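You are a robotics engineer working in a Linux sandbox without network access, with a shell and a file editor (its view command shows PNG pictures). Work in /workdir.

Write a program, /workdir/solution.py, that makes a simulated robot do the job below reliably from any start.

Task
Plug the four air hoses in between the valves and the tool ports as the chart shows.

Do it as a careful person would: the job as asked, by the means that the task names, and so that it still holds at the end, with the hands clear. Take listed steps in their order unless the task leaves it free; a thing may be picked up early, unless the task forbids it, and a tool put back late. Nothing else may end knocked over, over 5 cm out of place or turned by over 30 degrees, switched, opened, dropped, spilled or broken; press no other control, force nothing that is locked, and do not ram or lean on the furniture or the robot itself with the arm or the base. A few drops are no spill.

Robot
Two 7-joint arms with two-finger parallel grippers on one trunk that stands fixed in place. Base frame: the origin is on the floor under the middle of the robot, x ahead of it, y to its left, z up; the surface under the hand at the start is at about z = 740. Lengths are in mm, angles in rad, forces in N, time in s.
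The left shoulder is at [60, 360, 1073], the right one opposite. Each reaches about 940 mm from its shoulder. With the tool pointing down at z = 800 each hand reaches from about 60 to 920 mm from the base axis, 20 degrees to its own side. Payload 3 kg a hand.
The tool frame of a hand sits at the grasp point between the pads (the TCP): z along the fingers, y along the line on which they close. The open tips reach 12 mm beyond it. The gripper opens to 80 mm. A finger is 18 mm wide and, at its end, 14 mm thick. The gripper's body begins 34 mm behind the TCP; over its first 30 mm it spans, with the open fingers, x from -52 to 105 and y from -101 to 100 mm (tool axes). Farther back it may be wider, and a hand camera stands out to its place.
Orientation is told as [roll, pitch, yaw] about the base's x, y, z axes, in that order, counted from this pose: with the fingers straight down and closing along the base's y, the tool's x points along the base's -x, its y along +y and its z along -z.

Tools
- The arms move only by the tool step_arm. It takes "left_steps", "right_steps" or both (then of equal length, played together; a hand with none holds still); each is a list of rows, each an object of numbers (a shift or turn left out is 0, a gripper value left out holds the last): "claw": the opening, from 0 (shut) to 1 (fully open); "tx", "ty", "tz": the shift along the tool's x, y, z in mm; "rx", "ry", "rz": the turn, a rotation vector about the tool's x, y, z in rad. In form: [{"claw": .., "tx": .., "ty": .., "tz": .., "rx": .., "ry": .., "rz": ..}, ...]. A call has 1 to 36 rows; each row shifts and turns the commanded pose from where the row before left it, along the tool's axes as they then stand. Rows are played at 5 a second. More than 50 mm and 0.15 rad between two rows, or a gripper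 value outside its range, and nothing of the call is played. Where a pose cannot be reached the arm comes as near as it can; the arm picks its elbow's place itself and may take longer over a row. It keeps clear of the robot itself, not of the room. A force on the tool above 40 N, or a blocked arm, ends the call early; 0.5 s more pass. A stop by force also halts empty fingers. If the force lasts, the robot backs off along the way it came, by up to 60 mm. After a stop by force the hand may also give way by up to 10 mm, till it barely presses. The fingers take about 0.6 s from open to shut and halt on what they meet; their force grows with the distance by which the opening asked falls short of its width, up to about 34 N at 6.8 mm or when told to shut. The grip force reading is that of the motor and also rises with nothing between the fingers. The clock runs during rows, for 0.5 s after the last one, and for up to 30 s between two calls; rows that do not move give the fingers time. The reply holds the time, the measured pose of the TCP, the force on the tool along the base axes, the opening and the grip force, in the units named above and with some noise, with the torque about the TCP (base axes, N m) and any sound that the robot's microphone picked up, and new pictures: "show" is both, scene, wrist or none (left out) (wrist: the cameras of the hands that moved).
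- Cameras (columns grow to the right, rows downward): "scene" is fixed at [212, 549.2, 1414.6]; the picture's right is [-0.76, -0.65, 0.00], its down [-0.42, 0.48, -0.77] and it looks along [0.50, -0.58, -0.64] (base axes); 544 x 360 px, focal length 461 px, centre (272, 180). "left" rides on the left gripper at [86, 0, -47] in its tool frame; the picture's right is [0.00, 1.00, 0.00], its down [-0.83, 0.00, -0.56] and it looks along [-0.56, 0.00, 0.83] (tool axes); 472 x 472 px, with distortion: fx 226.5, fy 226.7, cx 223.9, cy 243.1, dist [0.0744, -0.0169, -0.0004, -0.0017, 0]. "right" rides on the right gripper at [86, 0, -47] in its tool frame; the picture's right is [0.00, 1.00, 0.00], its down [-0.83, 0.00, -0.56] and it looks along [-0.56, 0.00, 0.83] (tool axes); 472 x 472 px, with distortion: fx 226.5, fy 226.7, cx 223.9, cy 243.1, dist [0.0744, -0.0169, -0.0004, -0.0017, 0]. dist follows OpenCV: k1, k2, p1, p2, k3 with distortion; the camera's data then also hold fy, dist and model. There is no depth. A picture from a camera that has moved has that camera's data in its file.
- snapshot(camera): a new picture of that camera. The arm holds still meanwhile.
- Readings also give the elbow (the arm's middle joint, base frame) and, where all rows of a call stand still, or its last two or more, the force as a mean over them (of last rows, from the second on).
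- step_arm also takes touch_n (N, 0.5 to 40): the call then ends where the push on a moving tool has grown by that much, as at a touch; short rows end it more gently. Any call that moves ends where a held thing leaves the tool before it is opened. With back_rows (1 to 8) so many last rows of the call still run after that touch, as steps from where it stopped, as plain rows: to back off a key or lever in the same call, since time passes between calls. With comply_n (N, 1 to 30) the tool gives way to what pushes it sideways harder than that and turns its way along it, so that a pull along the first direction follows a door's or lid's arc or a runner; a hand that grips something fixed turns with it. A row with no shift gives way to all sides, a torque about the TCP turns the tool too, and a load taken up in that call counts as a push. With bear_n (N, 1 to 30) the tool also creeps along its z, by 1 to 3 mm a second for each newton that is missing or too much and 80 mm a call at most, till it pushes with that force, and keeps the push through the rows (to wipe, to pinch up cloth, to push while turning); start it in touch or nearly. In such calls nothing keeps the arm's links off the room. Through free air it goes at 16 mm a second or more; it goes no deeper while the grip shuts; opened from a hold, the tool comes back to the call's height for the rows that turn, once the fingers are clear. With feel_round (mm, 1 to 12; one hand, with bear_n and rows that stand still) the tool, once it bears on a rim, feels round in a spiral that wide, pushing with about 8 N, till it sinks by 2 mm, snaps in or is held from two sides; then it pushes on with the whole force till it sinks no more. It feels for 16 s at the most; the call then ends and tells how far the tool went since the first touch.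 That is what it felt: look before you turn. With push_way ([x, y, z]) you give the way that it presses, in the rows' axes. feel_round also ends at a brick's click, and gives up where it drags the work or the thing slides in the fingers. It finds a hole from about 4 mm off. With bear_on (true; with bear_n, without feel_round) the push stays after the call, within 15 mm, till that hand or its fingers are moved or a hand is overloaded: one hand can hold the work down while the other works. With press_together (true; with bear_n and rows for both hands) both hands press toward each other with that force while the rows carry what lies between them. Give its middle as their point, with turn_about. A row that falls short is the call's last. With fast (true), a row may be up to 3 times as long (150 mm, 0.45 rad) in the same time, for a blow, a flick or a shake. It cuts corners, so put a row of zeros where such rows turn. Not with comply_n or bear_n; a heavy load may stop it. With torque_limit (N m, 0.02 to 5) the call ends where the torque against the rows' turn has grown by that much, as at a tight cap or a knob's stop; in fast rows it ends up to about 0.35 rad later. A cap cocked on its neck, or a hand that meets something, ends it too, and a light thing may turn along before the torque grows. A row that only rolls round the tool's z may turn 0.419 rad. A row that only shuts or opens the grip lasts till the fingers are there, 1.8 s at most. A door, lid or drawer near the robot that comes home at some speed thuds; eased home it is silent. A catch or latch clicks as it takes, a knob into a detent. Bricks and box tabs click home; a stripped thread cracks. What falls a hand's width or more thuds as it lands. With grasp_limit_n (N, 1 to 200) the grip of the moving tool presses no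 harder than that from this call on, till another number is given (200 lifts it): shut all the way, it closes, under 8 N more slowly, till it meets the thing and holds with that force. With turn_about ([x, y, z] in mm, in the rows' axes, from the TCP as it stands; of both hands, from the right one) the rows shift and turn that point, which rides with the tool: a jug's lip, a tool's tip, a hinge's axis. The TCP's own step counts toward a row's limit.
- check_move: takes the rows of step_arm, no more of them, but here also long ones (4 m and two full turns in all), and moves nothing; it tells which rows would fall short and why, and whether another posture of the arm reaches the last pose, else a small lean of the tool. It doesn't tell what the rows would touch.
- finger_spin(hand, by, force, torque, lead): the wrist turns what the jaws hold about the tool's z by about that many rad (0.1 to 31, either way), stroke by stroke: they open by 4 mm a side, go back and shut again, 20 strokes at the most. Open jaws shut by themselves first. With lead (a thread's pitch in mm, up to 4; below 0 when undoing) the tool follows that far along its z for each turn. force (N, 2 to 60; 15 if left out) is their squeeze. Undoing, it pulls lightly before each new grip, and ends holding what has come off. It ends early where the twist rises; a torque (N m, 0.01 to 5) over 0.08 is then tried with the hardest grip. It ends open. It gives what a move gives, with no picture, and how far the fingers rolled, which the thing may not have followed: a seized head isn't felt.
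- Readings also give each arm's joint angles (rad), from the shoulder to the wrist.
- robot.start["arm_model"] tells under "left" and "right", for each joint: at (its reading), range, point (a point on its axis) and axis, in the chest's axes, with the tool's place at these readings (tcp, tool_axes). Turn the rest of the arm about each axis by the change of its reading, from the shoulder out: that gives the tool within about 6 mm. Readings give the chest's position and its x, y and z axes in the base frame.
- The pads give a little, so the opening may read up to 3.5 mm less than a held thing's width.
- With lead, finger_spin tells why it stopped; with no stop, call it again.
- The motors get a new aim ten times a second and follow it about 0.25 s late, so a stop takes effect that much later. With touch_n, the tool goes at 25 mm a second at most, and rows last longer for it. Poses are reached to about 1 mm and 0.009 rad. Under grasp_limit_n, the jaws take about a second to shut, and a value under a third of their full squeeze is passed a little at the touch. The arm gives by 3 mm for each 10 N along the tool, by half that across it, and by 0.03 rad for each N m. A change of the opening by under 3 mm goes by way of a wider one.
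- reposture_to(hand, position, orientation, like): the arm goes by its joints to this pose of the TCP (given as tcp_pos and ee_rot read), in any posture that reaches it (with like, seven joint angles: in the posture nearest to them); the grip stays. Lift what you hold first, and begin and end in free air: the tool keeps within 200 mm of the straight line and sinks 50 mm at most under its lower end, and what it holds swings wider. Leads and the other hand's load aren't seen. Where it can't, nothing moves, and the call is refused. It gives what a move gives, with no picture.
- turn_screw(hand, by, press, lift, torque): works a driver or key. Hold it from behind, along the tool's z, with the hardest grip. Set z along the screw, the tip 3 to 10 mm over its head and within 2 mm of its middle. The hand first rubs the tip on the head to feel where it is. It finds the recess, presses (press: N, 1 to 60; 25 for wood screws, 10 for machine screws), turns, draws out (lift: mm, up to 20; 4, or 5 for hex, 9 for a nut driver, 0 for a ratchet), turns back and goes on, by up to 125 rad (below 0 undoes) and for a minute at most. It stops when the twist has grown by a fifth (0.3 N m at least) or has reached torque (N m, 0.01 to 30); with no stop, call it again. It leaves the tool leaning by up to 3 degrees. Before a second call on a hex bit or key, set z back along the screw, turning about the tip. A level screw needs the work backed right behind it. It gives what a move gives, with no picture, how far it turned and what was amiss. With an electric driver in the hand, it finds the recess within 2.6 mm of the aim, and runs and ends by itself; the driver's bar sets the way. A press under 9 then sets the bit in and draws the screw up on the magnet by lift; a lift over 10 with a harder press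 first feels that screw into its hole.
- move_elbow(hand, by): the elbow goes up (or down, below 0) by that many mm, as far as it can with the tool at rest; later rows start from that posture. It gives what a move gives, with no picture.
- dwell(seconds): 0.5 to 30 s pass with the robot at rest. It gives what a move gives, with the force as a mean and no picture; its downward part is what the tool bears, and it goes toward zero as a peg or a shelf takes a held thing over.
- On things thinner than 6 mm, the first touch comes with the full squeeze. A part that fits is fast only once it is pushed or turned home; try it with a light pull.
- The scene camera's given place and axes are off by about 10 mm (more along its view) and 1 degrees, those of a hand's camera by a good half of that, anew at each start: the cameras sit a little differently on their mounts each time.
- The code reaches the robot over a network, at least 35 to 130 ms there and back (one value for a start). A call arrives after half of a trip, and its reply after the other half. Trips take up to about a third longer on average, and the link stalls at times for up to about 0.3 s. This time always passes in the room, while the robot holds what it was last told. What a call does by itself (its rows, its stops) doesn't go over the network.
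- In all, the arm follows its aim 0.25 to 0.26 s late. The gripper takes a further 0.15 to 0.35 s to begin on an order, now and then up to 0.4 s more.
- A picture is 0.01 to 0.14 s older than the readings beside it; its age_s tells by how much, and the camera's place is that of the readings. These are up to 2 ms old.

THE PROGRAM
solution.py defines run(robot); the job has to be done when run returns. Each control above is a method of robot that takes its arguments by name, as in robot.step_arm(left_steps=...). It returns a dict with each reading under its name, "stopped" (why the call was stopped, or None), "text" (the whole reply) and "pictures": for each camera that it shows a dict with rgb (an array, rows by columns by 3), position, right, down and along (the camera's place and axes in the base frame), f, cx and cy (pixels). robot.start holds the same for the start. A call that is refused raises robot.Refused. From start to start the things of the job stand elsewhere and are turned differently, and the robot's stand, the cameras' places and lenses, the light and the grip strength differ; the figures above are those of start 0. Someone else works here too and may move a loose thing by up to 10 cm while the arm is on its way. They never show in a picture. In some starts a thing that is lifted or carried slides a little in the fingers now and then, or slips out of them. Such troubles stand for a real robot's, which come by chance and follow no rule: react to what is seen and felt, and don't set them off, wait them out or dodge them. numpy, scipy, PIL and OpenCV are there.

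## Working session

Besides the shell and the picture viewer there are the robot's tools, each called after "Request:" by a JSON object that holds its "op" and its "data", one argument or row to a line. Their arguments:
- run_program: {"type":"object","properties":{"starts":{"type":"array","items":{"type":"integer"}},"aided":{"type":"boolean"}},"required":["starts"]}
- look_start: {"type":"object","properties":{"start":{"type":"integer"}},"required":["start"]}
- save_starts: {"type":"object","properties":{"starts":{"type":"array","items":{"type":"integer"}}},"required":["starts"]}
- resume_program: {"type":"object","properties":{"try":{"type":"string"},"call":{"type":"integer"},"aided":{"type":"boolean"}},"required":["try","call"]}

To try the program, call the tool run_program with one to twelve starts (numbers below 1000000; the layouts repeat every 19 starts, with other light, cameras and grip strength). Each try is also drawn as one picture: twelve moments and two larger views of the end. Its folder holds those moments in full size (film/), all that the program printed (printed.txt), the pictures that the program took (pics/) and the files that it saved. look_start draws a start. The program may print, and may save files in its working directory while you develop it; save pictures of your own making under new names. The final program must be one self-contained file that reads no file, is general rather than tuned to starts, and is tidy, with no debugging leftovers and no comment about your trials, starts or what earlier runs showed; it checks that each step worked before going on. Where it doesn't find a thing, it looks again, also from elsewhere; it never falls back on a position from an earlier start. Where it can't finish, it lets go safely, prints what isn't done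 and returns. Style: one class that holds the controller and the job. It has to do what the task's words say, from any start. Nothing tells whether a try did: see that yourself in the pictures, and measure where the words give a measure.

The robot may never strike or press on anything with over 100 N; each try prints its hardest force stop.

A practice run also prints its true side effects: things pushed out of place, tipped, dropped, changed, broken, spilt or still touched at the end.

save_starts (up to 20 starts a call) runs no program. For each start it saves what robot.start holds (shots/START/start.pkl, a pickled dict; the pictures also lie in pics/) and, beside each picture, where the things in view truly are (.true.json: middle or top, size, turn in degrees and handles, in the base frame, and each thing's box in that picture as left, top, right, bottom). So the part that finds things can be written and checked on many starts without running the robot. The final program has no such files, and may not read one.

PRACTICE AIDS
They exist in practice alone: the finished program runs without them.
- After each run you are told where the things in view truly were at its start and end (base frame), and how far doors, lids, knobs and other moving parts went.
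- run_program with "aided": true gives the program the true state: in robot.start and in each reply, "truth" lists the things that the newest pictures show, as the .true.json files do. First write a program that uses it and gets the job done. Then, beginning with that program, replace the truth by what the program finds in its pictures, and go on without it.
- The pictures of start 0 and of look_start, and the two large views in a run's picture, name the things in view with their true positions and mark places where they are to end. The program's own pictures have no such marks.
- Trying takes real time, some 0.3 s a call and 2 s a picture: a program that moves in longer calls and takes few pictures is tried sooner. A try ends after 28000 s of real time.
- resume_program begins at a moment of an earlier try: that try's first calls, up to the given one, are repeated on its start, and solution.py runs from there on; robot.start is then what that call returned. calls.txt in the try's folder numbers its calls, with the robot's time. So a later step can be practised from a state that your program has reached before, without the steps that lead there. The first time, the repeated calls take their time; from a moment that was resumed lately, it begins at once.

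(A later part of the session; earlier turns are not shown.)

```bash
cd /workdir; cat src/00_head.py src/10_move.py src/20_cam.py
```

```text
"""Plugs four air hoses in between the valves and the tool ports as the chart shows."""
import itertools
from types import SimpleNamespace as Record

import cv2
import numpy as np
from scipy.optimize import least_squares
from scipy.spatial.transform import Rotation

HANDS = ("left", "right")
SIDE = {"left": 1, "right": -1}
COLOURS = ("red", "yellow", "blue", "black")
UP = np.array([0.0, 0.0, 1.0])
TOOL_DOWN = np.diag([-1.0, 1.0, -1.0])
CAMERA_AT = np.array([86.0, 0.0, -47.0])
CAMERA_LOOK = np.array([-0.5624, 0.0, 0.8269])
TABLE_GUESS = 740.0

# The two manifolds, in mm. A block's frame sits on the table under the middle of its row of
# labels, x towards the sockets. "body" is the block's (x from, x to, half length), "fitting" the
# (x, half width, height) of the solenoid or nipple that goes with each socket.
BLOCKS = {
    "valve": Record(pitch=60.1, label=(28.3, 26.4), label_z=38.6, socket_x=46.7, body=(-21, 70, 133), fitting=(0, 18, 38.6)),
    "port": Record(pitch=76.2, label=(24.4, 66.5), label_z=24.3, socket_x=40.3, body=(-15, 76, 161), fitting=(86, 10, 22)),
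}
BLOCK_TOP = 24.0
SOCKET_TOP = 46.0

# A plug is told by the middle of its sleeve and the direction of its tip.
TIP = 37.5
# Its outline: (along, across, towards the eye, outward along, outward across, weight, kind).
# Kind 0 is an edge of the coloured part, kind 1 one of the bare metal.
OUTLINE = np.array([(s, side * t, u, ds, side * dt, weight, kind) for side in (-1, 1) for s, t, u, ds, dt, weight, kind in (
    *((s, 7.5, 0, 0, 1, 1.0, 0) for s in (-8, -4, 0, 4, 8)),
    (10.5, 2.0, 7.2, 1, 0, 1.0, 0), (10.5, 5.0, 5.6, 1, 0, 1.0, 0), (-10.5, 5.3, 5.3, -1, 0, 1.5, 0),
    *((s, 3.0, 0, 0, 1, 0.8, 0) for s in (-15, -20, -26)),
    *((s, 8.6, 0, 0, 1, 0.6, 1) for s in (13, 17, 21)),
    *((s, 3.5, 0, 0, 1, 0.6, 1) for s in (27, 31, 35)),
    (23.5, 6.0, 5.5, 1, 0, 0.8, 1), (TIP, 1.2, 3.0, 1, 0, 0.8, 1))])

GRIP_ANGLE = 48.0
OPENING = 36.0
ARCH_TOP = 275.0
HAND_GAP = 60.0
# Where a tilted hand may lean over the blocks, 180 being towards the robot.
LEANS = {"left": np.arange(70.0, 201, 10), "right": np.arange(160.0, 291, 10)}

# The hand without its fingers, as boxes in the tool frame: middle, half size, turn about y.
HAND = (((0, 0, -42), (20, 101, 8), 0), ((0, 0, -78), (29, 101, 28), 0), ((-40, 0, -60), (12, 21, 22), 0),
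        ((88.5, 0, -59.5), (12, 15, 15), -39), ((52, 0, -77), (27, 5, 5), -25), ((0, 0, -180), (48, 48, 75), 0))


class Trouble(Exception):
    """A step did not work out."""


class HoseJob:
    def __init__(self, robot):
        self.robot = robot
        self.state = dict(robot.start)
        self.posture = {hand: list(robot.start[hand + "_joint angles"]) for hand in HANDS}
        self.mount = {hand: np.zeros(6) for hand in HANDS}
        self.table = TABLE_GUESS
        self.blocks = {}
        self.seated = {}
        self.free_end = {}
        self.loose = {}
        self.side = {}
        self.grip = {}
        self.partner = np.zeros((0, 5))
        self.chart = None
        self.random = np.random.default_rng(0)

    # ------------------------------------------------------------------ geometry

    @staticmethod
    def other(hand):
        return HANDS[hand == "left"]

    @staticmethod
    def unit(v):
        v = np.asarray(v, float)
        return v / (np.linalg.norm(v, axis=-1, keepdims=True) + 1e-12)

    @staticmethod
    def heading(degrees):
        a = np.radians(degrees)
        return np.stack([np.cos(a), np.sin(a), np.zeros_like(a)], -1)

    @staticmethod
    def bearing(v):
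        return np.degrees(np.arctan2(v[..., 1], v[..., 0])) % 360

    @staticmethod
    def wrap(degrees):
        return (degrees + 180) % 360 - 180

    def frame(self, direction, side, angle):
        """Tool axes that hold a plug at this angle to the fingers, with the camera on that side of it."""
        side, a = self.unit(side - direction * (side @ direction)), np.radians(angle)
        x, z = direction * np.sin(a) + side * np.cos(a), direction * np.cos(a) - side * np.sin(a)
        return np.array([x, np.cross(z, x), z]).T

    def leaning(self, azimuth, tilt):
        """Tool axes with the camera towards the azimuth and the hand tilted that way."""
        return self.frame(-UP, self.heading(azimuth), tilt)

    @staticmethod
    def midway(one, other):
        """The tool axes half way between two others, the way round that the wrist can turn."""
        turns = Rotation.from_matrix(np.array([one, other]) @ TOOL_DOWN).as_quat(canonical=True)
        return Rotation.from_quat(turns.sum(0)).as_matrix() @ TOOL_DOWN

    @staticmethod
    def azimuth(axes):
        """Where the camera of a hand stands, 180 being towards the robot."""
        _, _, z, w = Rotation.from_matrix(axes @ TOOL_DOWN).as_quat(canonical=True)
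        return 180 + np.degrees(2 * np.arctan2(z, w))

    # ------------------------------------------------------------------ what is in the way

    def ground(self, points, margin=0.0):
        """The height of the table, the blocks and the seated plugs, grown sideways by the margin."""
        height = np.zeros(points.shape[:-1])
        for name, pose in self.blocks.items():
            block, (c, s) = BLOCKS[name], (np.cos(pose[3]), np.sin(pose[3]))
            dx, dy = points[..., 0] - pose[0], points[..., 1] - pose[1]
            x, y = c * dx + s * dy, c * dy - s * dx
            slot = np.clip(np.round(1.5 - y / block.pitch), 0, 3).astype(int)
            beside = abs(y - (1.5 - slot) * block.pitch) - margin
            tops = np.array([SOCKET_TOP + 34 * ((name, i) in self.seated) for i in range(4)])
            body = (x > block.body[0] - margin) & (x < block.body[1] + margin) & (abs(y) < block.body[2] + margin)
            fitting = (abs(x - block.fitting[0]) < block.fitting[1] + margin) & (beside < block.fitting[1])
            socket = np.hypot(x - block.socket_x, beside + margin) < 10.5 + margin
            height = np.max([height, BLOCK_TOP * body, block.fitting[2] * fitting, tops[slot] * socket], 0)
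        return self.table + height

    @staticmethod
    def curve(a, out_a, b, out_b, reach):
        """Points along a hose that leaves a and b in these directions."""
        t = np.linspace(0, 1, 36)[:, None]
        return (1 - t) ** 3 * a + 3 * (1 - t) ** 2 * t * (a + reach * out_a) + 3 * (1 - t) * t * t * (b + reach * out_b) + t ** 3 * b

    @staticmethod
    def plug_points(plug):
        return np.array([[*(plug.centre + s * plug.direction), radius, 1.0] for s, radius in ((-6, 8), (5, 8), (17, 9.5), (32, 5))])

    def arch(self, colour):
        """Points along a hose that has an end in a socket, from that end on."""
        ends = [(self.socket(*key) + 34 * UP, UP) for key, owner in self.seated.items() if owner == colour]
        free = [self.held(hand) for hand, grip in self.grip.items() if grip.colour == colour] or [self.free_end.get(colour)]
        if len(ends) == 1 and free[0]:
            ends.append((free[0].centre - 10 * free[0].direction, -free[0].direction))
        t, steady = np.linspace(0, 1, 36), self.connected(colour)
        return np.c_[self.curve(*ends[0], *ends[-1], 235), 3 + (60 if steady else 80) * t * (1 - t),
                     0.05 + 0.2 * abs(2 * t - 1) ** 6 + (0 if steady else 0.07)]

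    def soft_things(self, held=None, wanted=None):
        """Points on the hoses: x, y, z, radius, and how bad it is to touch them.

        Of a held hose only the foot counts, of one whose free end is wanted only the far leg."""
        things = [self.partner] + [points for colour, points in self.loose.items() if colour != held]
        for colour in set(self.seated.values()):
            things.append(self.arch(colour)[:4 if colour == held else 16 if colour == wanted else None])
        return np.concatenate(things)

    @staticmethod
    def hand_boxes(width, load=()):
        fingers = [box for side in (-1, 1) for box in (((0, side * (width / 2 + 7), -1), (9, 7, 13), 0),
                                                       ((0, side * (width / 2 + 14), -25), (10, 11, 10), 0))]
        return [(np.array(middle, float), np.array(half, float), Rotation.from_euler("y", turn, degrees=True).as_matrix())
                for middle, half, turn in (*fingers, *HAND, *load)]

    def hand_points(self, boxes):
        """Points on the boxes, each with the room that it needs below it."""
        points = []
        for index, (middle, half, axes) in enumerate(boxes):
            spacing = 24 if half.min() > 40 else 13 if half.max() > 30 else 8
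            grid = np.stack(np.meshgrid(*(np.linspace(-h, h, int(2 * h / spacing) + 2) for h in half)), -1).reshape(-1, 3)
            skin = grid[np.isclose(abs(grid), half).any(1)]
            points.append(np.c_[middle + skin @ axes.T, np.full(len(skin), -1.0 if index in (0, 2) else 3.0)])
        return np.concatenate(points)

    def hand_as_thing(self, pose, width):
        skin = self.hand_points(self.hand_boxes(width))[::2, :3]
        return np.c_[pose[0] + skin @ pose[1].T, np.tile([12.0, 0.1], (len(skin), 1))]

    def between(self, one, other):
        """The gap between the two hands at these poses."""
        boxes = self.hand_boxes(27.0)
        local = (self.hand_as_thing(other, 27.0)[:, :3] - one[0]) @ one[1]
        return min(np.linalg.norm(np.maximum(abs((local - middle) @ turn) - half, 0), axis=1).min() for middle, half, turn in boxes)

    def crowding(self, poses, width, margin=0.0, load=(), held=None, wanted=None):
        """For each pose of a hand how badly it runs into things; 0 where it is clear of all."""
        places, axes = np.array([p for p, _ in poses]), np.array([r for _, r in poses])
        boxes = self.hand_boxes(width, load)
        skin = self.hand_points(boxes)
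        points = places[:, None] + skin[:, :3] @ axes.transpose(0, 2, 1)
        lack = skin[:, 3] + margin + self.ground(points, 2 + margin) - points[..., 2]
        cost = np.clip(lack, 0, 8).max(1) * 3
        soft = self.soft_things(held, wanted)
        soft = soft[(abs(soft[:, :3] - places.mean(0)) < np.ptp(places, axis=0) + 280).all(1)]
        local, gap = (soft[:, :3] - places[:, None]) @ axes, np.inf
        for middle, half, turn in boxes:
            gap = np.minimum(gap, np.linalg.norm(np.maximum(abs((local - middle) @ turn) - half, 0), axis=2))
        return cost + np.clip(soft[:, 3] + margin - gap, 0, None) @ soft[:, 4]

    def pinching(self, poses, width, colour):
        """For each pose of a hand how much of other hoses it would pinch on shutting."""
        soft = self.soft_things(colour)
        local = np.array([(soft[:, :3] - p) @ axes for p, axes in poses])
        return 0.5 * (abs(local - [0, 0, 4]) < [17, width / 2 + 2, 18]).all(2).sum(1)

    # ------------------------------------------------------------------ moving

    def pose(self, hand):
        return (np.array(self.state[hand + "_tcp_pos"], float),
                Rotation.from_euler("xyz", self.state[hand + "_ee_rot"]).as_matrix() @ TOOL_DOWN)

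    @staticmethod
    def in_step(ways, step, turn):
        """Each hand's way cut into equally many small steps."""
        poses = {hand: [way[0]] for hand, way in ways.items()}
        for legs in zip(*(zip(way, way[1:]) for way in ways.values())):
            shifts = [goal[0] - start[0] for start, goal in legs]
            spins = [Rotation.from_matrix(start[1].T @ goal[1]).as_rotvec() for start, goal in legs]
            count = int(max(np.linalg.norm(shifts, axis=1).max() / step, np.linalg.norm(spins, axis=1).max() / turn)) + 1
            parts = np.arange(1, count + 1)[:, None] / count
            for hand, ((p, axes), _), shift, spin in zip(ways, legs, shifts, spins):
                poses[hand] += zip(p + parts * shift, axes @ Rotation.from_rotvec(parts * spin).as_matrix())
        return poses

    def poses_along(self, way, step, turn):
        return self.in_step({None: way}, step, turn)[None]

    def rows(self, ways, step, turn):
        """For each hand the rows that take it along its way."""
        poses = self.in_step({hand: [self.pose(hand), *way] for hand, way in ways.items()}, step, turn)
        return {hand: [dict(zip(("tx", "ty", "tz", "rx", "ry", "rz"),
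                                map(float, [*(goal - p) @ axes, *Rotation.from_matrix(axes.T @ goal_axes).as_rotvec()])))
                       for (p, axes), (goal, goal_axes) in zip(way, way[1:])] for hand, way in poses.items()}

    def play(self, rows, **options):
        """Plays the rows of one hand or both, and notices when a plug gets out of the fingers."""
        for first in range(0, max(map(len, rows.values())), 36):
            reply = self.robot.step_arm(**{hand + "_steps": some[first:first + 36] for hand, some in rows.items()}, **options)
            self.state.update(reply)
            for hand in [hand for hand in self.grip if self.state[hand + "_width"] < self.grip[hand].least_width]:
                raise Trouble(f"the {self.grip.pop(hand).colour} plug slipped out of the {hand} hand")
            if reply["stopped"]:
                break
        return reply

    def verdict(self, ways):
        """What the robot says about these ways."""
        for step, turn in ((40, 0.14), (70, 0.25), (150, 0.5)):
            rows = self.rows(ways, step, turn)
            if max(map(len, rows.values())) <= 36:
                break
        try:
            return self.robot.check_move(**{hand + "_steps": some for hand, some in rows.items()})["text"]
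        except self.robot.Refused:
            return ""

    def reachable(self, ways):
        return "every row is in reach" in self.verdict(ways)

    def miss(self, hand, pose):
        """How far the hand is from a pose, in mm; a degree counts as one."""
        p, axes = self.pose(hand)
        return np.linalg.norm(p - pose[0]) + np.degrees(Rotation.from_matrix(axes.T @ pose[1]).magnitude())

    def move(self, ways, step=40.0, turn=0.13, **options):
        reply = self.play(self.rows(ways, step, turn), **options)
        for hand, way in ways.items():
            if reply["stopped"] or self.miss(hand, way[-1]) > 15:
                raise Trouble(f"the {hand} hand did not get to its goal ({reply['stopped'] or 'out of reach'})")

    def glide(self, hand, way):
        """Moves with gentle starts, turns and stops, which set a hanging plug swinging least."""
        step = 18.0
        while len(poses := self.poses_along([self.pose(hand), *way], step, step / 180)) > 26:
            step *= 1.1
        kernel = np.convolve(np.ones(5), np.ones(7)) / 35
        track = np.array([[*p, *Rotation.from_matrix(axes @ TOOL_DOWN).as_quat(canonical=True)] for p, axes in poses])
        track = np.array([np.convolve(np.pad(column, 10, "edge"), kernel, "valid") for column in track.T]).T
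        self.move({hand: [(row[:3], Rotation.from_quat(row[3:]).as_matrix() @ TOOL_DOWN) for row in track[1:]]}, step=48, turn=0.148)

    def creep(self, hand, goal, axes=None, touch=6.0, step=5.0):
        """Moves slowly to a pose; False if it touches something first."""
        pose = (goal, self.pose(hand)[1] if axes is None else axes)
        for _ in range(2):
            if self.play(self.rows({hand: [pose]}, step, 0.05), touch_n=touch)["stopped"]:
                return False
            if self.miss(hand, pose) < 1.2:
                break
        return self.miss(hand, pose) < 6

    def set_opening(self, hand, width):
        if width == 0 or abs(self.state[hand + "_width"] - width) > 2:
            self.play({hand: [{"claw": width / 80}] + [{}] * 2})
        return self.state[hand + "_width"]

    def route(self, hand, goal, onward=(), load=(), held=None, heights=(0, 70, 200), limit=6.0):
        """A clear way to the goal that the arm can follow, or None. It backs out, swings round and comes in."""
        if any("no clear posture" in self.verdict({hand: [pose]}) for pose in (goal, *onward[-1:])):
            return None
        start, width = self.pose(hand), self.state[hand + "_width"]
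        middle, ways = ((start[0] + goal[0]) / 2, self.midway(start[1], goal[1])), []
        for outs, rise in itertools.product(itertools.product((0, 60, 130), repeat=3), heights):
            level = max(start[0][2], goal[0][2]) + rise if rise or load else 0
            way = [start] + [(np.r_[(p + out * self.heading(self.azimuth(axes)))[:2], max(p[2], level)], axes)
                             for out, (p, axes) in zip(outs, (start, middle, goal))] + [goal]
            ways.append((sum(np.linalg.norm(b[0] - a[0]) for a, b in zip(way, way[1:])), way))
        floor, roomy_floor = (max(self.crowding([start, goal], width, margin, load, held)) for margin in (0.0, 8.0))
        rated, checks = [], 0
        for length, way in sorted(ways, key=lambda item: item[0]):
            poses = self.poses_along(way, 25, 0.2)
            cost = max(self.crowding(poses, width, 0.0, load, held)) - floor + 0.1 * max(
                0, max(self.crowding(poses, width, 8.0, load, held)) - roomy_floor)
            if cost < 0.2 and checks < 8:
                checks += 1
                if self.reachable({hand: [*way[1:], *onward]}):
                    return way[1:]
            else:
                rated.append((cost + 0.004 * length, cost, way))
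        for _, cost, way in sorted(rated, key=lambda item: item[0])[:6]:
            if cost < limit and self.reachable({hand: [*way[1:], *onward]}):
                return way[1:]
        return None

    def resting(self, hand):
        return np.array([290.0, SIDE[hand] * 580.0, self.table + 230]), TOOL_DOWN

    def rest(self, hand):
        pose = self.resting(hand)
        if self.miss(hand, pose) < 10:
            return
        self.mind(self.other(hand))
        way = self.route(hand, pose, limit=40.0)
        if way:
            self.move({hand: way})
        try:
            self.state.update(self.robot.reposture_to(hand=hand, position=pose[0].tolist(), orientation=[0.0, 0.0, 0.0],
                                                      like=self.posture[hand]))
        except self.robot.Refused:
            pass

    def mind(self, hand):
        self.partner = self.hand_as_thing(self.pose(hand), self.state[hand + "_width"])

    def use(self, hand):
        """Gets the other hand out of the way, unless it holds something."""
        if self.other(hand) not in self.grip:
            self.rest(self.other(hand))
        self.mind(self.other(hand))

    def snap(self, hand):
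        self.play({hand: [{}] * 2})
        reply = self.robot.snapshot(camera=hand)
        self.state.update(reply)
        return self.make_view(hand, reply["pictures"][hand])

    def look(self, hand, target, stances, count, dip=0.0):
        """Views of the target from the first stances (azimuth, tilt, distance) that the hand can take.

        With dip the target lies that many degrees off the camera's axis, away from the fingers."""
        self.use(hand)
        views, sight = [], Rotation.from_euler("y", dip, degrees=True).apply(CAMERA_LOOK)
        for azimuth, tilt, distance in stances:
            axes = self.leaning(azimuth, tilt)
            pose = (target - axes @ (CAMERA_AT + distance * sight), axes)
            if len(views) < count and abs(azimuth - 180) < 125 and self.crowding([pose], self.state[hand + "_width"], 12.0)[0] < 0.3:
                way = self.route(hand, pose)
                if way:
                    self.move({hand: way})
                    views.append(self.snap(hand))
        return views

    # ------------------------------------------------------------------ cameras

    def make_view(self, camera, picture):
        u, _, vt = np.linalg.svd(np.array([picture["right"], picture["down"], picture["along"]]).T)
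        lens = np.array([[picture["f"], 0, picture["cx"]],
                         [0, picture.get("fy", picture["f"]), picture["cy"]], [0, 0, 1]], float)
        view = Record(camera=camera, rgb=np.asarray(picture["rgb"]), lens=lens, maps={},
                      dist=np.array(picture.get("dist", np.zeros(5)), float),
                      given=(np.array(picture["position"], float), u @ vt))
        if camera in HANDS:
            view.tool, view.width = self.pose(camera), self.state[camera + "_width"]
        return self.remount(view, self.mount.get(camera, np.zeros(6)))

    @staticmethod
    def remount(view, mount):
        p, axes = view.given
        view.p, view.axes = p + axes @ mount[:3], axes @ Rotation.from_rotvec(mount[3:]).as_matrix()
        return view

    @staticmethod
    def project(view, points):
        """Pixels of points; those behind the camera land outside the picture."""
        q = (np.asarray(points) - view.p) @ view.axes
        depth = np.maximum(q[..., 2], 1e-3)
        x, y = np.clip(q[..., 0] / depth, -1.8, 1.8), np.clip(q[..., 1] / depth, -1.8, 1.8)
        k1, k2, p1, p2, k3 = view.dist
        r = x * x + y * y
        bounded = np.minimum(r, 2.4)
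        f = 1 + bounded * (k1 + bounded * (k2 + bounded * k3))
        return np.stack([(x * f + 2 * p1 * x * y + p2 * (r + 2 * x * x)) * view.lens[0, 0] + view.lens[0, 2],
                         (y * f + p1 * (r + 2 * y * y) + 2 * p2 * x * y) * view.lens[1, 1] + view.lens[1, 2]], -1)

    @staticmethod
    def undistort(view, pixels):
        return cv2.undistortPoints(np.asarray(pixels, float).reshape(-1, 1, 2), view.lens, view.dist)[:, 0]

    def rays(self, view, pixels):
        flat = self.undistort(view, pixels)
        return self.unit(np.c_[flat, np.ones(len(flat))] @ view.axes.T)

    def on_plane(self, view, pixels, z):
        d = self.rays(view, pixels)
        return view.p + d * ((z - view.p[2]) / np.minimum(d[:, 2], -1e-3))[:, None]

    @staticmethod
    def sample(image, pixels, outside=0.0):
        flat = np.asarray(pixels, np.float32).reshape(-1, 2)
        count = len(flat)
        grid = np.pad(flat, ((0, -count % 256), (0, 0))).reshape(-1, 256, 2)
        values = cv2.remap(image, grid, None, cv2.INTER_LINEAR, borderValue=[outside] * 4)
        return values.reshape(-1, *image.shape[2:])[:count].reshape(np.shape(pixels)[:-1] + image.shape[2:])

    def colour_map(self, view, name):
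        """How much each pixel looks like the named colour, from 0 to 1."""
        if name not in view.maps:
            rgb = view.rgb.astype(np.float32)
            top = rgb.max(2)
            greyish = (rgb.min(2) > 0.6 * top) & (top >= np.percentile(top, 60))
            white = np.median(rgb[greyish], 0) if greyish.any() else np.full(3, 150.0, np.float32)
            r, g, b = np.moveaxis(rgb / white, 2, 0)
            top = np.maximum(np.maximum(r, g), b)
            ramp = lambda value, low, high: np.clip((value - low) / (high - low), 0, 1).astype(np.float32)
            view.maps.update(
                grey=(r + g + b) / 3,
                white=np.minimum(np.minimum(r, g), b),
                red=ramp((r - np.maximum(g, b)) / (r + 0.08), 0.12, 0.5),
                yellow=ramp((np.minimum(r, 1.25 * g) - b) / (r + 0.08), 0.15, 0.65) * ramp(r / (g + 0.01), 0.85, 1.0)
                * ramp(g / (r + 0.01), 0.5, 0.65),
                blue=ramp((b - np.maximum(r, g)) / (b + 0.08), 0.08, 0.33),
                green=ramp((g - np.maximum(r, b)) / (g + 0.08), 0.08, 0.24),
                black=ramp(top, 0.55, 0.2) * ramp((top - np.minimum(np.minimum(r, g), b)) / (top + 0.15), 0.4, 0.2))
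        return view.maps[name]
```

```bash
cd /workdir; cat src/40_plug.py src/50_hands.py
```

```text
    # ------------------------------------------------------------------ finding plugs

    def open_sight(self, view):
        """1 where the view is not taken up by the hand's own fingers."""
        if "open" not in view.maps:
            mask, (p, axes) = np.ones(view.rgb.shape[:2], np.float32), view.tool
            for side in (-1, 1):
                corners = [(x, side * (view.width / 2 + y), z) for x in (-11, 11)
                           for y, z in ((-3, 14), (16, 14), (-3, -14), (2, -40), (28, -40))]
                cv2.fillConvexPoly(mask, cv2.convexHull(self.project(view, p + np.array(corners) @ axes.T).astype(np.int32)), 0)
            view.maps["open"] = mask
        return view.maps["open"]

    def outline_fit(self, view, colour, centres, directions, gap):
        """For each plug pose the contrast across each edge of its outline, and whether the edge is in sight."""
        s, t, u, ds, dt, _, kind = OUTLINE.T
        sight = self.unit(centres - view.p)
        across = self.unit(np.cross(directions, sight))
        towards = np.cross(directions, across)
        slope = (directions * sight).sum(1)[:, None]
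        rim = np.where(s == 10.5, u, u * ds * np.sign(slope))
        edges = centres[:, None] + s[:, None] * directions[:, None] + t[:, None] * across[:, None] + rim[..., None] * towards[:, None]
        reach = np.maximum(gap, 0.9 * np.linalg.norm(centres - view.p, axis=1) / view.lens[0, 0])[:, None, None]
        outward = reach * (ds[:, None] * np.cross(sight, across)[:, None] + dt[:, None] * across[:, None])
        inner, outer = self.project(view, edges - outward), self.project(view, edges + outward)
        tint, grey = self.colour_map(view, colour), self.colour_map(view, "grey")
        tint_in, grey_in, grey_out = self.sample(tint, inner), self.sample(grey, inner), self.sample(grey, outer)
        metal = np.tanh(4 * abs(grey_in - grey_out) / (grey_in + grey_out + 0.2)) * (1 - 0.8 * tint_in)
        if colour == "black":
            coloured = tint_in * np.tanh(1.8 * np.log((grey_out + 0.03) / (grey_in + 0.03)))
        else:
            coloured = tint_in - self.sample(tint, outer)
        return np.where(kind == 0, coloured, metal), self.sample(self.open_sight(view), outer)

    def plug_score(self, views, colour, centres, directions, gap):
        total = weight = 0.0
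        for view in views:
            contrast, in_sight = self.outline_fit(view, colour, centres, directions, gap)
            total, weight = total + (contrast * in_sight) @ OUTLINE[:, 5], weight + in_sight @ OUTLINE[:, 5]
        return total / np.maximum(weight, OUTLINE[:, 5].sum() * max(1.0, 0.7 * len(views)))

    def climb(self, score, start, spread, rounds=9):
        """The best parameters near start, by the cross-entropy method. score also takes the edge gap."""
        mean, cover = np.array(start, float), np.diag(np.square(spread))
        for gap in np.geomspace(2.2, 0.4, rounds):
            trials = self.random.multivariate_normal(mean, cover, 300)
            best = trials[np.argsort(-score(trials, gap))[:30]]
            mean, cover = best.mean(0), 0.9 * np.cov(best.T) + 0.25 * cover
        return mean

    def refine_plug(self, views, colour, centre, direction, lying=False):
        def score(x, gap):
            directions = self.unit(x[:, 3:])
            doubt = 1e-5 * np.square(x[:, :3] - centre).sum(1)
            if lying:
                doubt += 0.002 * np.abs(x[:, 2] - self.table - 8) + 0.15 * np.abs(directions[:, 2])
            return self.plug_score(views, colour, x[:, :3], directions, gap) - doubt

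        x = self.climb(score, np.r_[centre, direction], [2.0] * 3 + [0.13] * 3)
        plug = Record(colour=colour, centre=x[:3], direction=self.unit(x[3:]), views=views, lying=lying)
        plug.score = self.certainty(views, plug)
        return plug

    def certainty(self, views, plug):
        """Like plug_score, but low where the sleeve's width or one of its ends does not show."""
        fits = [self.outline_fit(view, plug.colour, plug.centre[None], plug.direction[None], 1.5) for view in views]
        contrast, in_sight = np.concatenate([fit[0] for fit in fits]), np.concatenate([fit[1] for fit in fits])
        s = OUTLINE[:, 0]
        weakest = min((contrast * in_sight)[:, part].sum() / max(in_sight[:, part].sum(), 1.0)
                      for part in (abs(s) < 9, s == 10.5, s < -9))
        overall = self.plug_score(views, plug.colour, plug.centre[None], plug.direction[None], 1.5)[0]
        return 0.6 * overall + 0.4 * min(overall, weakest)

    def find_plugs(self, views, colour, low, high, lying=False):
        """The plugs of a colour whose sleeves lie in the box from low to high, best first."""
        points = np.stack(np.meshgrid(*(np.arange(a, b, 3.5) for a, b in zip(low, high))), -1).reshape(-1, 3)
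        for patch, keep in (([(0, 0)], 20000), ([(0, 0), (4, 2), (-4, -2), (2, -4), (-2, 4)], 1500)):
            votes = 0.0
            for view in views:
                pixels = self.project(view, points[:, None] + np.array(patch) @ view.axes[:, :2].T)
                in_sight = self.sample(self.open_sight(view), pixels)
                votes = votes + (self.sample(self.colour_map(view, colour), pixels) * in_sight + 0.35 * (1 - in_sight)).mean(1)
            best = np.argsort(-votes)[:keep]
            points = points[best[votes[best] > 0.5 * len(views)]]
            if not len(points):
                return []
        slopes = (0,) if lying else (-85, -65, -45, -22, 0, 25)
        directions = np.array([self.heading(a) * np.cos(e) + UP * np.sin(e) for e in np.radians(slopes)
                               for a in np.arange(0, 360, 360 / round(1 + 17 * np.cos(e)))])
        scores = np.array([self.plug_score(views, colour, points, np.tile(d, (len(points), 1)), 2.5) for d in directions])
        plugs, top = [], scores.max(0)
        for _ in range(5):
            i = top.argmax()
            if top[i] < 0.2:
                break
            top[np.linalg.norm(points - points[i], axis=1) < 14] = 0
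            plugs.append(self.refine_plug(views, colour, points[i], directions[scores[:, i].argmax()], lying))
        plugs.sort(key=lambda plug: -plug.score)
        return [plug for i, plug in enumerate(plugs)
                if all(np.linalg.norm(plug.centre - better.centre) > 13 for better in plugs[:i])]

    def held_plug(self, hand, grip):
        """How the plug sits in the fingers now, given how it last did."""
        view, (p, axes) = self.snap(hand), self.pose(hand)

        def place(x):
            return x[:, :3], self.unit(np.c_[np.sin(x[:, 3]), x[:, 4], np.cos(x[:, 3])])

        def score(x, gap):
            centres, directions = place(x)
            return (self.plug_score([view], grip.colour, p + centres @ axes.T, directions @ axes.T, gap)
                    - 0.002 * x[:, 1] ** 2 - 10 * x[:, 4] ** 2)

        x = self.climb(score, np.r_[grip.centre, np.radians(grip.angle), 0], [3, 0.5, 3, 0.15, 0.015], 14)
        (centre,), (direction,) = place(x[None])
        return Record(colour=grip.colour, centre=centre, direction=direction, angle=np.degrees(x[3]), score=score(x[None], 1.0)[0])

    def covers(self, view, upper, lower):
        """At how many pixels the upper hose interrupts the lower one."""
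        pixels = np.argwhere(self.colour_map(view, upper) * self.open_sight(view) > 0.7)[:, ::-1].astype(float)
        if len(pixels):
            pixels = pixels[self.ground(self.on_plane(view, pixels, self.table + 6), 10) < self.table + 1]
        if not len(pixels):
            return 0
        offsets = self.heading(np.arange(0.0, 180, 7.5))[:, None, :2] * np.array([-15, -11, -7, 7, 11, 15])[:, None]
        both_sides = self.sample(self.colour_map(view, lower) * self.open_sight(view), pixels[:, None, None] + offsets)
        return int((np.sort(both_sides, 2)[..., 0].max(1) > 0.45).sum())

    def hose_points(self, views, colour):
        """Points of a hose that lies on the table, as soft_things gives them."""
        first = views[0]
        pixels = np.argwhere(self.colour_map(first, colour) * self.open_sight(first) > 0.6)[:, ::-1]
        points = self.on_plane(first, pixels, self.table + 6) if len(pixels) else np.zeros((0, 3))
        points = points[np.unique(np.round(points / 5), axis=0, return_index=True)[1]]
        points = points[(self.ground(points, 8) < self.table + 1) & (np.linalg.norm(points - first.p, axis=1) < 500)]
        return np.c_[points, np.tile([4.0, 0.15], (len(points), 1))]

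    # ------------------------------------------------------------------ taking and plugging in

    def grasp_options(self, plug, angles, behind=0.0):
        """Ways to take a plug by its sleeve, or by the hose that far behind it; the least crowded first.

        At an angle over 180 the camera is on the hose's side of the fingers."""
        options, direction, level = [], plug.direction, abs(plug.direction[2]) < 0.7
        first = self.unit(UP - direction * direction[2] if level else np.cross([0, 1, 0], direction))
        floor, widths = float(self.ground(plug.centre - behind * direction)), (26.0, 16.0) if behind else (OPENING, 26.0, 21.0)
        for roll, angle in itertools.product((0, -12, 12, -25, 25) if level else range(0, 360, 10), angles):
            side = Rotation.from_rotvec(direction * np.radians(roll)).apply(first)
            axes = self.frame(direction, side, angle) if angle < 180 else self.frame(-direction, side, angle - 180)
            p = plug.centre - (3.5 + behind) * direction + (5.0 if angle > 70 or behind else 6.5) * side
            lowest = p[2] + 12 * axes[2, 2] - 9 * abs(axes[2, 0]) - (OPENING / 2 + 14) * abs(axes[2, 1])
            lift = max(0.0, floor - lowest)
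            if axes[2, 2] < -0.3 and abs(self.azimuth(axes) - 180) < 125 and lift < 3.5:
                options += [Record(plug=plug, pose=(p + lift * UP, axes), angle=angle, width=width, low=lowest < floor + 2,
                                   behind=behind, cost=0.8 * rank + 0.5 * lift + (0.03 * abs(roll) if level else 0))
                            for rank, width in enumerate(widths)]
        for width in widths if options else ():
            chosen = [option for option in options if option.width == width]
            poses = [(option.pose[0] - back * option.pose[1][:, 2], option.pose[1]) for option in chosen for back in (0, 22, 50)]
            crowded = self.crowding(poses, width, wanted=plug.colour).reshape(-1, 3).max(1)
            for option, cost in zip(chosen, crowded + self.pinching(poses[::3], width, plug.colour)):
                option.cost += cost
        return sorted(options, key=lambda option: option.cost)

    def take(self, hand, option):
        """Takes the plug as planned. Returns how it sits in the fingers, or None if the arm cannot get there."""
        plug, (p, axes) = option.plug, option.pose
        self.use(hand)
        self.set_opening(hand, option.width)
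        way = self.route(hand, (p - 50 * axes[:, 2], axes), onward=[option.pose])
        if way is None:
            return None
        self.move({hand: way}, step=30)
        view = self.snap(hand)
        now = self.refine_plug([*plug.views, view, view], plug.colour, plug.centre, plug.direction, plug.lying)
        if self.certainty([view], now) < 0.28 or np.linalg.norm(now.centre - plug.centre) > 7:
            raise Trouble(f"the {plug.colour} plug is no longer where it was")
        p = p + (now.centre - plug.centre) * [1, 1, not option.low]
        if not self.creep(hand, p - 6 * axes[:, 2] + 2 * option.low * UP, axes, step=10):
            raise Trouble(f"the hand touched something on its way to the {plug.colour} plug")
        self.creep(hand, p + 3 * option.low * UP, axes, touch=4, step=2)
        if option.low and not self.creep(hand, p - 1.5 * UP, axes, touch=3, step=0.7):
            self.move({hand: [(self.pose(hand)[0] + 0.5 * UP, axes)]})
        width = self.set_opening(hand, 0)
        if not (2 < width < 19.5 if option.behind else 12 < width < 19.5):
            raise Trouble(f"the fingers missed the {plug.colour} plug")
        grip = self.grip[hand] = self.usual_grip(plug.colour, option.angle, 7.3 if option.low else 6.5)
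        grip.centre, grip.least_width = grip.centre + option.behind * grip.direction, 2.0 if option.behind else 10.0
        return grip

    @staticmethod
    def usual_grip(colour, angle=GRIP_ANGLE, beyond=6.5):
        a = np.radians(angle)
        direction, side = np.array([np.sin(a), 0, np.cos(a)]), np.array([np.cos(a), 0, -np.sin(a)])
        return Record(colour=colour, centre=3.5 * direction - beyond * side, direction=direction, angle=angle)

    def let_go(self, hand, width=27.0):
        self.grip.pop(hand, None)
        self.set_opening(hand, width)
        p, axes = self.pose(hand)
        self.creep(hand, p - 55 * axes[:, 2], touch=10, step=10)

    def upright_pose(self, grip, tip, azimuth):
        """The pose of the hand that holds the plug upright with its tip there."""
        axes = self.leaning(azimuth, grip.angle)
        return tip - axes @ (grip.centre + TIP * grip.direction), axes

    def held(self, hand):
        """The plug in a hand, in the base frame."""
        grip, (p, axes) = self.grip[hand], self.pose(hand)
        centre, direction = p + axes @ grip.centre, axes @ grip.direction
        return Record(colour=grip.colour, centre=centre, direction=direction, tip=centre + TIP * direction)

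    def press(self, hand, force, way, rows, **options):
        return self.play({hand: [{}] * rows}, bear_n=force, push_way=(way @ self.pose(hand)[1]).tolist(), **options)

    def push_home(self, hand, mouth, rock):
        """Presses the plug in, leaning it by that much first. True if it then withstands a light pull."""
        if rock:
            p, axes = self.pose(hand)
            self.play({hand: [{"ry": rock / 4}] * 4}, turn_about=((mouth - p) @ axes).tolist(), touch_n=12)
        self.press(hand, 27, -UP, 8)
        home = self.pose(hand)[0]
        self.press(hand, 4, UP, 6)
        if self.pose(hand)[0][2] - home[2] > 2.5 or self.state[hand + "_contact_force"][2] > -2.5:
            return False
        self.press(hand, 2, -UP, 4)
        return True

    def plug_in(self, hand, key, azimuth):
        """From above the socket: feels the plug into it, presses it home and lets go."""
        grip, mouth = self.grip[hand], self.socket(*key)
        for shift, rock in ((0, 0), (-4, -0.08), (4, 0.08), (0, 0)):
            self.held_plug(hand, grip)
            aim = mouth + shift * self.heading(azimuth)
            self.creep(hand, *self.upright_pose(grip, aim + 4 * UP, azimuth), touch=4, step=4)
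            rim = self.upright_pose(grip, aim, azimuth)[0]
            self.press(hand, 5, -UP, 4, feel_round=5)
            if rim[2] - self.pose(hand)[0][2] > 3 and self.push_home(hand, mouth, rock):
                self.seated[key] = grip.colour
                return self.let_go(hand)
            self.creep(hand, np.r_[self.pose(hand)[0][:2], rim[2] + 10])
        raise Trouble(f"the {grip.colour} plug did not go into its socket")
```

```bash
cd /workdir; cat src/55_table.py src/60_plan.py src/70_job.py
```

```text
    # ------------------------------------------------------------------ from the table

    def scan(self, hand):
        """Looks over the table on this hand's side. Returns the views and the loose plugs by colour."""
        middle = self.on_block("port", [0, SIDE[hand] * 320, 5])
        views = self.look(hand, middle, [(180 - SIDE[hand] * turn, tilt, distance) for turn, tilt, distance in (
            (0, -15, 310), (-35, -5, 310), (35, -10, 330), (0, 0, 380), (-60, 0, 350))], 2)
        if not views:
            raise Trouble(f"the {hand} hand cannot look over its side of the table")
        found = {}
        for colour in set(COLOURS) - set(self.seated.values()):
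            plugs = [plug for plug in self.find_plugs(views, colour, middle - [200, 200, -3], middle + [180, 240, 18], True)
                     if plug.score > 0.4][:2]
            if plugs:
                found[colour], self.side[colour] = plugs, hand
                self.loose[colour] = np.concatenate([self.hose_points(views, colour), *map(self.plug_points, plugs)])
            elif self.side.get(colour) == hand:
                del self.side[colour]
                self.loose.pop(colour, None)
        return views, found

    def drag(self, hand, plug, goal, bearing, lift):
        """Takes a lying plug from above and lays it down at the goal. False if the hand cannot get at it."""
        options = [option for behind in (0, 20, 40) for option in self.grasp_options(plug, (90, 75, 105, 270), behind)]
        options.sort(key=lambda option: option.cost + abs(option.angle - 90) / 40 + np.sqrt(option.behind / 8))
        option = next((option for option in options[:6] if option.cost < 15 and self.take(hand, option)), None)
        if option is None:
            return False
        p, axes = self.pose(hand)
        if option.angle > 180:
            bearing = 120.0 * np.sign(plug.direction[1] or 1)
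        axes_there = self.frame(self.heading(bearing + 180 * (option.angle > 180)), UP, option.angle % 180)
        there = np.r_[goal[:2], self.table + 13.5] - (3.5 + option.behind) * self.heading(bearing)
        over = there + lift * UP - 0.6 * (lift - 25) * self.heading(bearing)
        self.move({hand: [(p + lift * UP, axes), ((p + lift * UP + over) / 2, self.midway(axes, axes_there)), (over, axes_there),
                          (there + 28 * UP, axes_there)]}, step=15)
        self.creep(hand, there, touch=3, step=3)
        self.let_go(hand, min(30.0, option.width))
        return True

    def lanes(self, hand):
        """Places and bearings on the open table for a plug to lie."""
        return [(self.on_block("valve", [x, SIDE[hand] * y, 8]), bearing)
                for x in (5, 30) for y in range(190, 471, 20) for bearing in (160.0, 180.0, 200.0)]

    def free_lanes(self, hand, colour):
        """Each lane with how crowded a tilted hand would be that takes a plug of this colour there."""
        lanes = self.lanes(hand)
        poses = [(place + 10 * UP, self.frame(self.heading(bearing + turn), UP, GRIP_ANGLE))
                 for place, bearing in lanes for turn in (-12, 12)]
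        crowded = (self.crowding(poses, OPENING + 14, held=colour) + self.pinching(poses, OPENING + 14, colour)
                   + 0.3 * self.crowding([(p + 10 * UP, axes) for p, axes in poses], OPENING, 8.0, held=colour))
        return [(cost + 0.005 * (place[0] - lanes[0][0][0]), place, bearing)
                for cost, (place, bearing) in zip(crowded.reshape(-1, 2).max(1), lanes)]

    def way_out(self, hand, plug, twin):
        """The cheapest drag towards taking this plug with the tilted hand: its cost, the plug to drag, whereto and its bearing."""
        drags, own = [], self.bearing(plug.direction)
        for cost, place, bearing in self.free_lanes(hand, plug.colour):
            cost += 1.2 + 0.004 * abs(place[1] - plug.centre[1]) + 0.005 * abs(self.wrap(bearing - own))
            if twin is not None:
                aside = self.heading(bearing + 90) * np.sign((twin.centre - plug.centre) @ self.heading(own + 90))
                if (twin.centre - place) @ aside < 42:
                    place = place + 72 * aside
                    pose = (place + 8 * UP, self.frame(self.heading(bearing), UP, 90))
                    cost += 1.0 + 0.5 * self.crowding([pose], 30.0, held=plug.colour)[0]
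                    drags.append((cost + 0.1 * max(0, abs(place[1] - self.blocks["valve"][1]) - 500), twin, place, bearing))
                    continue
            drags.append((cost, plug, place, bearing))
        return min(drags, key=lambda drag: drag[0])

    def uncover(self, hand, colour, views, found):
        """Drags away a hose that lies over this one. False if there is none."""
        for other in set(found) - {colour}:
            if sum(self.covers(view, other, colour) - 2 * self.covers(view, colour, other) for view in views) > 6:
                away = np.sign(self.loose[other][:, 1].mean() - self.loose[colour][:, 1].mean() + 40 * SIDE[hand])
                place = max((place for place, _ in self.lanes(hand)), key=lambda place: away * place[1] + place[0] / 10)
                return self.drag(hand, max(found[other], key=lambda plug: away * plug.centre[1]), place, 180.0, 70.0)
        return False

    def pick_up(self, colour):
        """Takes one plug of a loose hose with the hand tilted, the outer one if it can."""
        for attempt in range(8):
            hand = self.side.get(colour, HANDS[attempt % 2])
            views, found = self.scan(hand)
            if colour not in found or (attempt < 3 and self.uncover(hand, colour, views, found)):
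                continue
            choices = []
            for plug in found[colour]:
                twin = next((other for other in found[colour] if other is not plug), None)
                hose = self.loose[colour][:, :3] - plug.centre
                inner = SIDE[hand] * np.median(hose[np.linalg.norm(hose, axis=1) < 220] @ np.cross(UP, plug.direction)) < 0
                twist = 3.0 * inner * (1 - attempt / 8)
                for option in self.grasp_options(plug, (GRIP_ANGLE,))[:1]:
                    p, axes = option.pose
                    if option.cost < 1.5 + attempt / 3 and self.reachable({hand: [(p - 50 * axes[:, 2], axes), option.pose]}):
                        choices.append((twist + 0.6 * option.cost, option, None))
                cost, *drag = self.way_out(hand, plug, twin)
                choices.append((twist + cost, None, drag))
            for _, option, drag in sorted(choices, key=lambda choice: choice[0]):
                if drag and self.drag(hand, *drag, 25.0):
                    break
                if option and self.take(hand, option):
                    del self.loose[colour]
                    return
        raise Trouble(f"the {colour} hose could not be picked up")

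    # ------------------------------------------------------------------ from hand to hand

    def dangle(self, holder):
        """Lifts a hose until its other plug hangs beside the blocks, towards the other hand."""
        p, axes = self.pose(holder)
        goal = self.on_block("port", [-10, SIDE[holder] * 345, 400])
        if self.ground(p, 30) > self.table or SIDE[holder] * (goal[1] - p[1]) > 200:
            level = self.table + ARCH_TOP + 260
            stops = [np.r_[p[:2], level], np.r_[goal[:2], level]]
        else:
            stops = [np.r_[goal[0], p[1], max(p[2], goal[2] - 60)], goal + 30 * UP]
        azimuth, facing = self.azimuth(axes), 180 - SIDE[holder] * 90
        self.use(holder)
        for tilt, turn in itertools.product((-15, 0, 15), (0, 25, 50)):
            final = self.leaning(facing + SIDE[holder] * turn, 0)
            way = [(p + 20 * UP, axes), (stops[0], self.leaning(azimuth, tilt)), (stops[1], final), (goal, final)]
            if self.reachable({holder: way}):
                return self.move({holder: way}, step=15, turn=0.1)
        raise Trouble(f"the {holder} hand cannot lift the hose")

    def hanging_end(self, holder):
        """Finds the plug that hangs from the hose in this hand."""
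        taker, held = self.other(holder), self.held(holder)
        behind = -self.heading(self.azimuth(self.pose(holder)[1]))
        target = held.centre + 90 * behind - 200 * UP
        self.loose[held.colour] = np.array([[*(target + rise * UP), 70, 0.1] for rise in range(-60, 200, 30)])
        views, facing = [self.snap(holder)], 180 + SIDE[holder] * 30
        for turns in ((-25, -40), (25, 40), (0, 55)):
            views += self.look(taker, target, [(facing + SIDE[holder] * turn, tilt, distance) for distance in (250, 300)
                                               for turn in turns for tilt in (15, 30)], 1, dip=10)
            for plug in self.find_plugs(views, held.colour, target - [130, 130, 130], target + [130, 130, 170]) if len(views) > 2 else ():
                if plug.score > 0.45 and plug.direction[2] < -0.5 and np.linalg.norm(plug.centre - held.centre) > 30:
                    hose = self.curve(plug.centre - 10 * plug.direction, -plug.direction, held.centre, -held.direction, 140)
                    self.loose[held.colour] = np.r_[self.plug_points(plug), np.c_[hose, np.tile([3.0, 0.15], (len(hose), 1))]]
                    return plug
        raise Trouble(f"the other end of the {held.colour} hose is not in sight")

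    def take_other_end(self, holder):
        self.dangle(holder)
        taker, plug = self.other(holder), self.hanging_end(holder)
        facing = 180 + SIDE[holder] * 50
        options = [option for option in self.grasp_options(plug, (GRIP_ANGLE,)) if option.width == OPENING]
        for option in sorted(options, key=lambda option: option.cost + 0.03 * abs(self.azimuth(option.pose[1]) - facing))[:8]:
            if self.take(taker, option):
                del self.loose[plug.colour]
                return
        raise Trouble(f"the other end of the {plug.colour} hose is out of reach")

    # ------------------------------------------------------------------ to the sockets

    def leans(self, hand, key):
        """The azimuths from which a hand can bring its plug down into a socket, with how crowded each is; best first."""
        grip, mouth = self.grip[hand], self.socket(*key)
        poses = [self.upright_pose(grip, mouth + rise * UP, azimuth) for azimuth in LEANS[hand] for rise in (-14, 25, 70, 130, 200)]
        crowded = self.crowding(poses, 27.0, 2.0, held=grip.colour) + 0.1 * self.crowding(poses, 27.0, 12.0, held=grip.colour)
        costs = crowded.reshape(-1, 5).max(1) + 0.004 * abs(LEANS[hand] - 180 + SIDE[hand] * 70)
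        return sorted(zip(costs, LEANS[hand]))

    def carrying(self, goals):
        """The ways on which both hands take a hose up, across above the other hoses, and down to their goals (tip, azimuth)."""
        level = self.table + ARCH_TOP + 30
        tips = np.array([[self.held(hand).tip for hand in HANDS], [goals[hand][0] for hand in HANDS]])
        middles, spans = tips.mean(1), (tips[:, 1] - tips[:, 0]) * [1, 1, 0]
        bearings = self.bearing(spans[0]) + np.array([0, self.wrap(self.bearing(spans[1]) - self.bearing(spans[0]))])
        widths = [max(190.0, np.linalg.norm(spans[0])), np.linalg.norm(spans[1])]
        ways = {}
        for index, hand in enumerate(HANDS):
            stops = np.c_[middles[:, :2], bearings, widths, [self.azimuth(self.pose(hand)[1]), goals[hand][1]]]
            ways[hand], extra = [], tips[1, index, 2] - tips[1, :, 2].min()
            for part, height in ((0, max(level, tips[0, index, 2])), (0.33, level), (0.67, level), (1, level + extra)):
                x, y, bearing, width, azimuth = stops[0] + part * (stops[1] - stops[0])
                tip = [x, y, height] + (index - 0.5) * width * self.heading(bearing)
                ways[hand].append(self.upright_pose(self.grip[hand], tip, azimuth))
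            ways[hand].append(self.upright_pose(self.grip[hand], *goals[hand]))
        return ways

    def carry(self, colour):
        """Brings one plug over its socket and the other near its own. Returns the hand that goes first."""
        self.partner, plans = np.zeros((0, 5)), []
        for keys in itertools.permutations(self.chart[colour].items()):
            keys = dict(zip(HANDS, keys))
            for leans in itertools.product(*(self.leans(hand, keys[hand])[:3] for hand in HANDS)):
                azimuths = {hand: azimuth for hand, (_, azimuth) in zip(HANDS, leans)}
                for first, (out, rise) in itertools.product(HANDS, ((0, 0), (50, 20), (100, 40), (140, 60))):
                    goals = {hand: (self.socket(*keys[hand]) + 25 * UP + (hand != first) * (out * self.heading(azimuth) + rise * UP), azimuth)
                             for hand, azimuth in azimuths.items()}
                    low = {hand: self.upright_pose(self.grip[hand], tip - 39 * (hand == first) * UP, azimuth)
                           for hand, (tip, azimuth) in goals.items()}
                    gap = self.between(*low.values())
                    plans.append(Record(cost=sum(cost for cost, _ in leans) + 0.01 * out + 0.1 * max(0, HAND_GAP - gap),
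                                        keys=keys, goals=goals, low=low, first=first, gap=gap, out=out))
        for plan in sorted(plans, key=lambda plan: plan.cost)[:30]:
            ways = self.carrying(plan.goals)
            if self.reachable({hand: [*way, plan.low[hand]] for hand, way in ways.items()}):
                for hand in HANDS:
                    self.grip[hand].key, self.grip[hand].azimuth = plan.keys[hand], plan.goals[hand][1]
                self.plan = plan
                self.move({hand: way[:-1] for hand, way in ways.items()}, step=20, turn=0.08)
                self.move({hand: way[-1:] for hand, way in ways.items()}, step=15, turn=0.08)
                return plan.first
        raise Trouble(f"no way was found for the {colour} hose")

    def finish(self, hand):
        """Plugs in the end that is left once the other one is seated."""
        grip = self.grip[hand]
        key = next(key for key in self.chart[grip.colour].items() if key not in self.seated)
        mouth = self.socket(*key)
        self.use(hand)
        for _, azimuth in sorted(self.leans(hand, key), key=lambda lean: lean[0] + 0.02 * abs(lean[1] - self.azimuth(self.pose(hand)[1])))[:5]:
            way = self.route(hand, self.upright_pose(grip, mouth + 25 * UP, azimuth), load=self.load(grip), heights=(0, 30),
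                             onward=[self.upright_pose(grip, mouth - 14 * UP, azimuth)], held=grip.colour, limit=12.0)
            if way:
                self.move({hand: way}, step=12, turn=0.08)
                return self.plug_in(hand, key, azimuth)
        raise Trouble(f"no way was found for the free end of the {grip.colour} hose")

    @staticmethod
    def load(grip):
        """The held plug with its hose as a box in the tool frame."""
        return [(grip.centre - 45 * grip.direction, (8, 8, 82), grip.angle)]

    # ------------------------------------------------------------------ the job

    def order(self):
        """Inner ports first, the furthest from the hose first: the hand needs the row beside a port free."""
        def rank(colour):
            port = self.chart[colour]["port"]
            return port in (0, 3), port if self.side.get(colour) == "right" else 3 - port
        return sorted(COLOURS, key=rank)

    def connected(self, colour):
        return all(key in self.seated for key in self.chart[colour].items())

    def advance(self, colour):
        """Does the next step for this hose, whatever state it is in."""
        hands, started = list(self.grip), colour in self.seated.values()
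        if len(hands) == 2:
            first = self.carry(colour)
            self.plug_in(first, self.grip[first].key, self.grip[first].azimuth)
        elif hands:
            (self.finish if started else self.take_other_end)(hands[0])
        elif started:
            raise RuntimeError("regain")
        else:
            self.pick_up(colour)

    def recover(self):
        """Backs off the hands that hold nothing."""
        for hand in set(HANDS) - set(self.grip):
            if self.miss(hand, self.resting(hand)) > 50:
                self.let_go(hand, max(27.0, self.state[hand + "_width"]))

    def connect(self, colour):
        for _ in range(16):
            if self.connected(colour):
                return
            try:
                self.advance(colour)
            except (Trouble, self.robot.Refused) as trouble:
                print(f"Trying again: {trouble}")
                self.recover()

    def run(self):
        self.survey()
        for hand in HANDS[::-1]:
            self.scan(hand)
        self.work()

    def work(self):
        for colour in self.order():
            self.connect(colour)
        for hand in HANDS:
            self.rest(hand)
```

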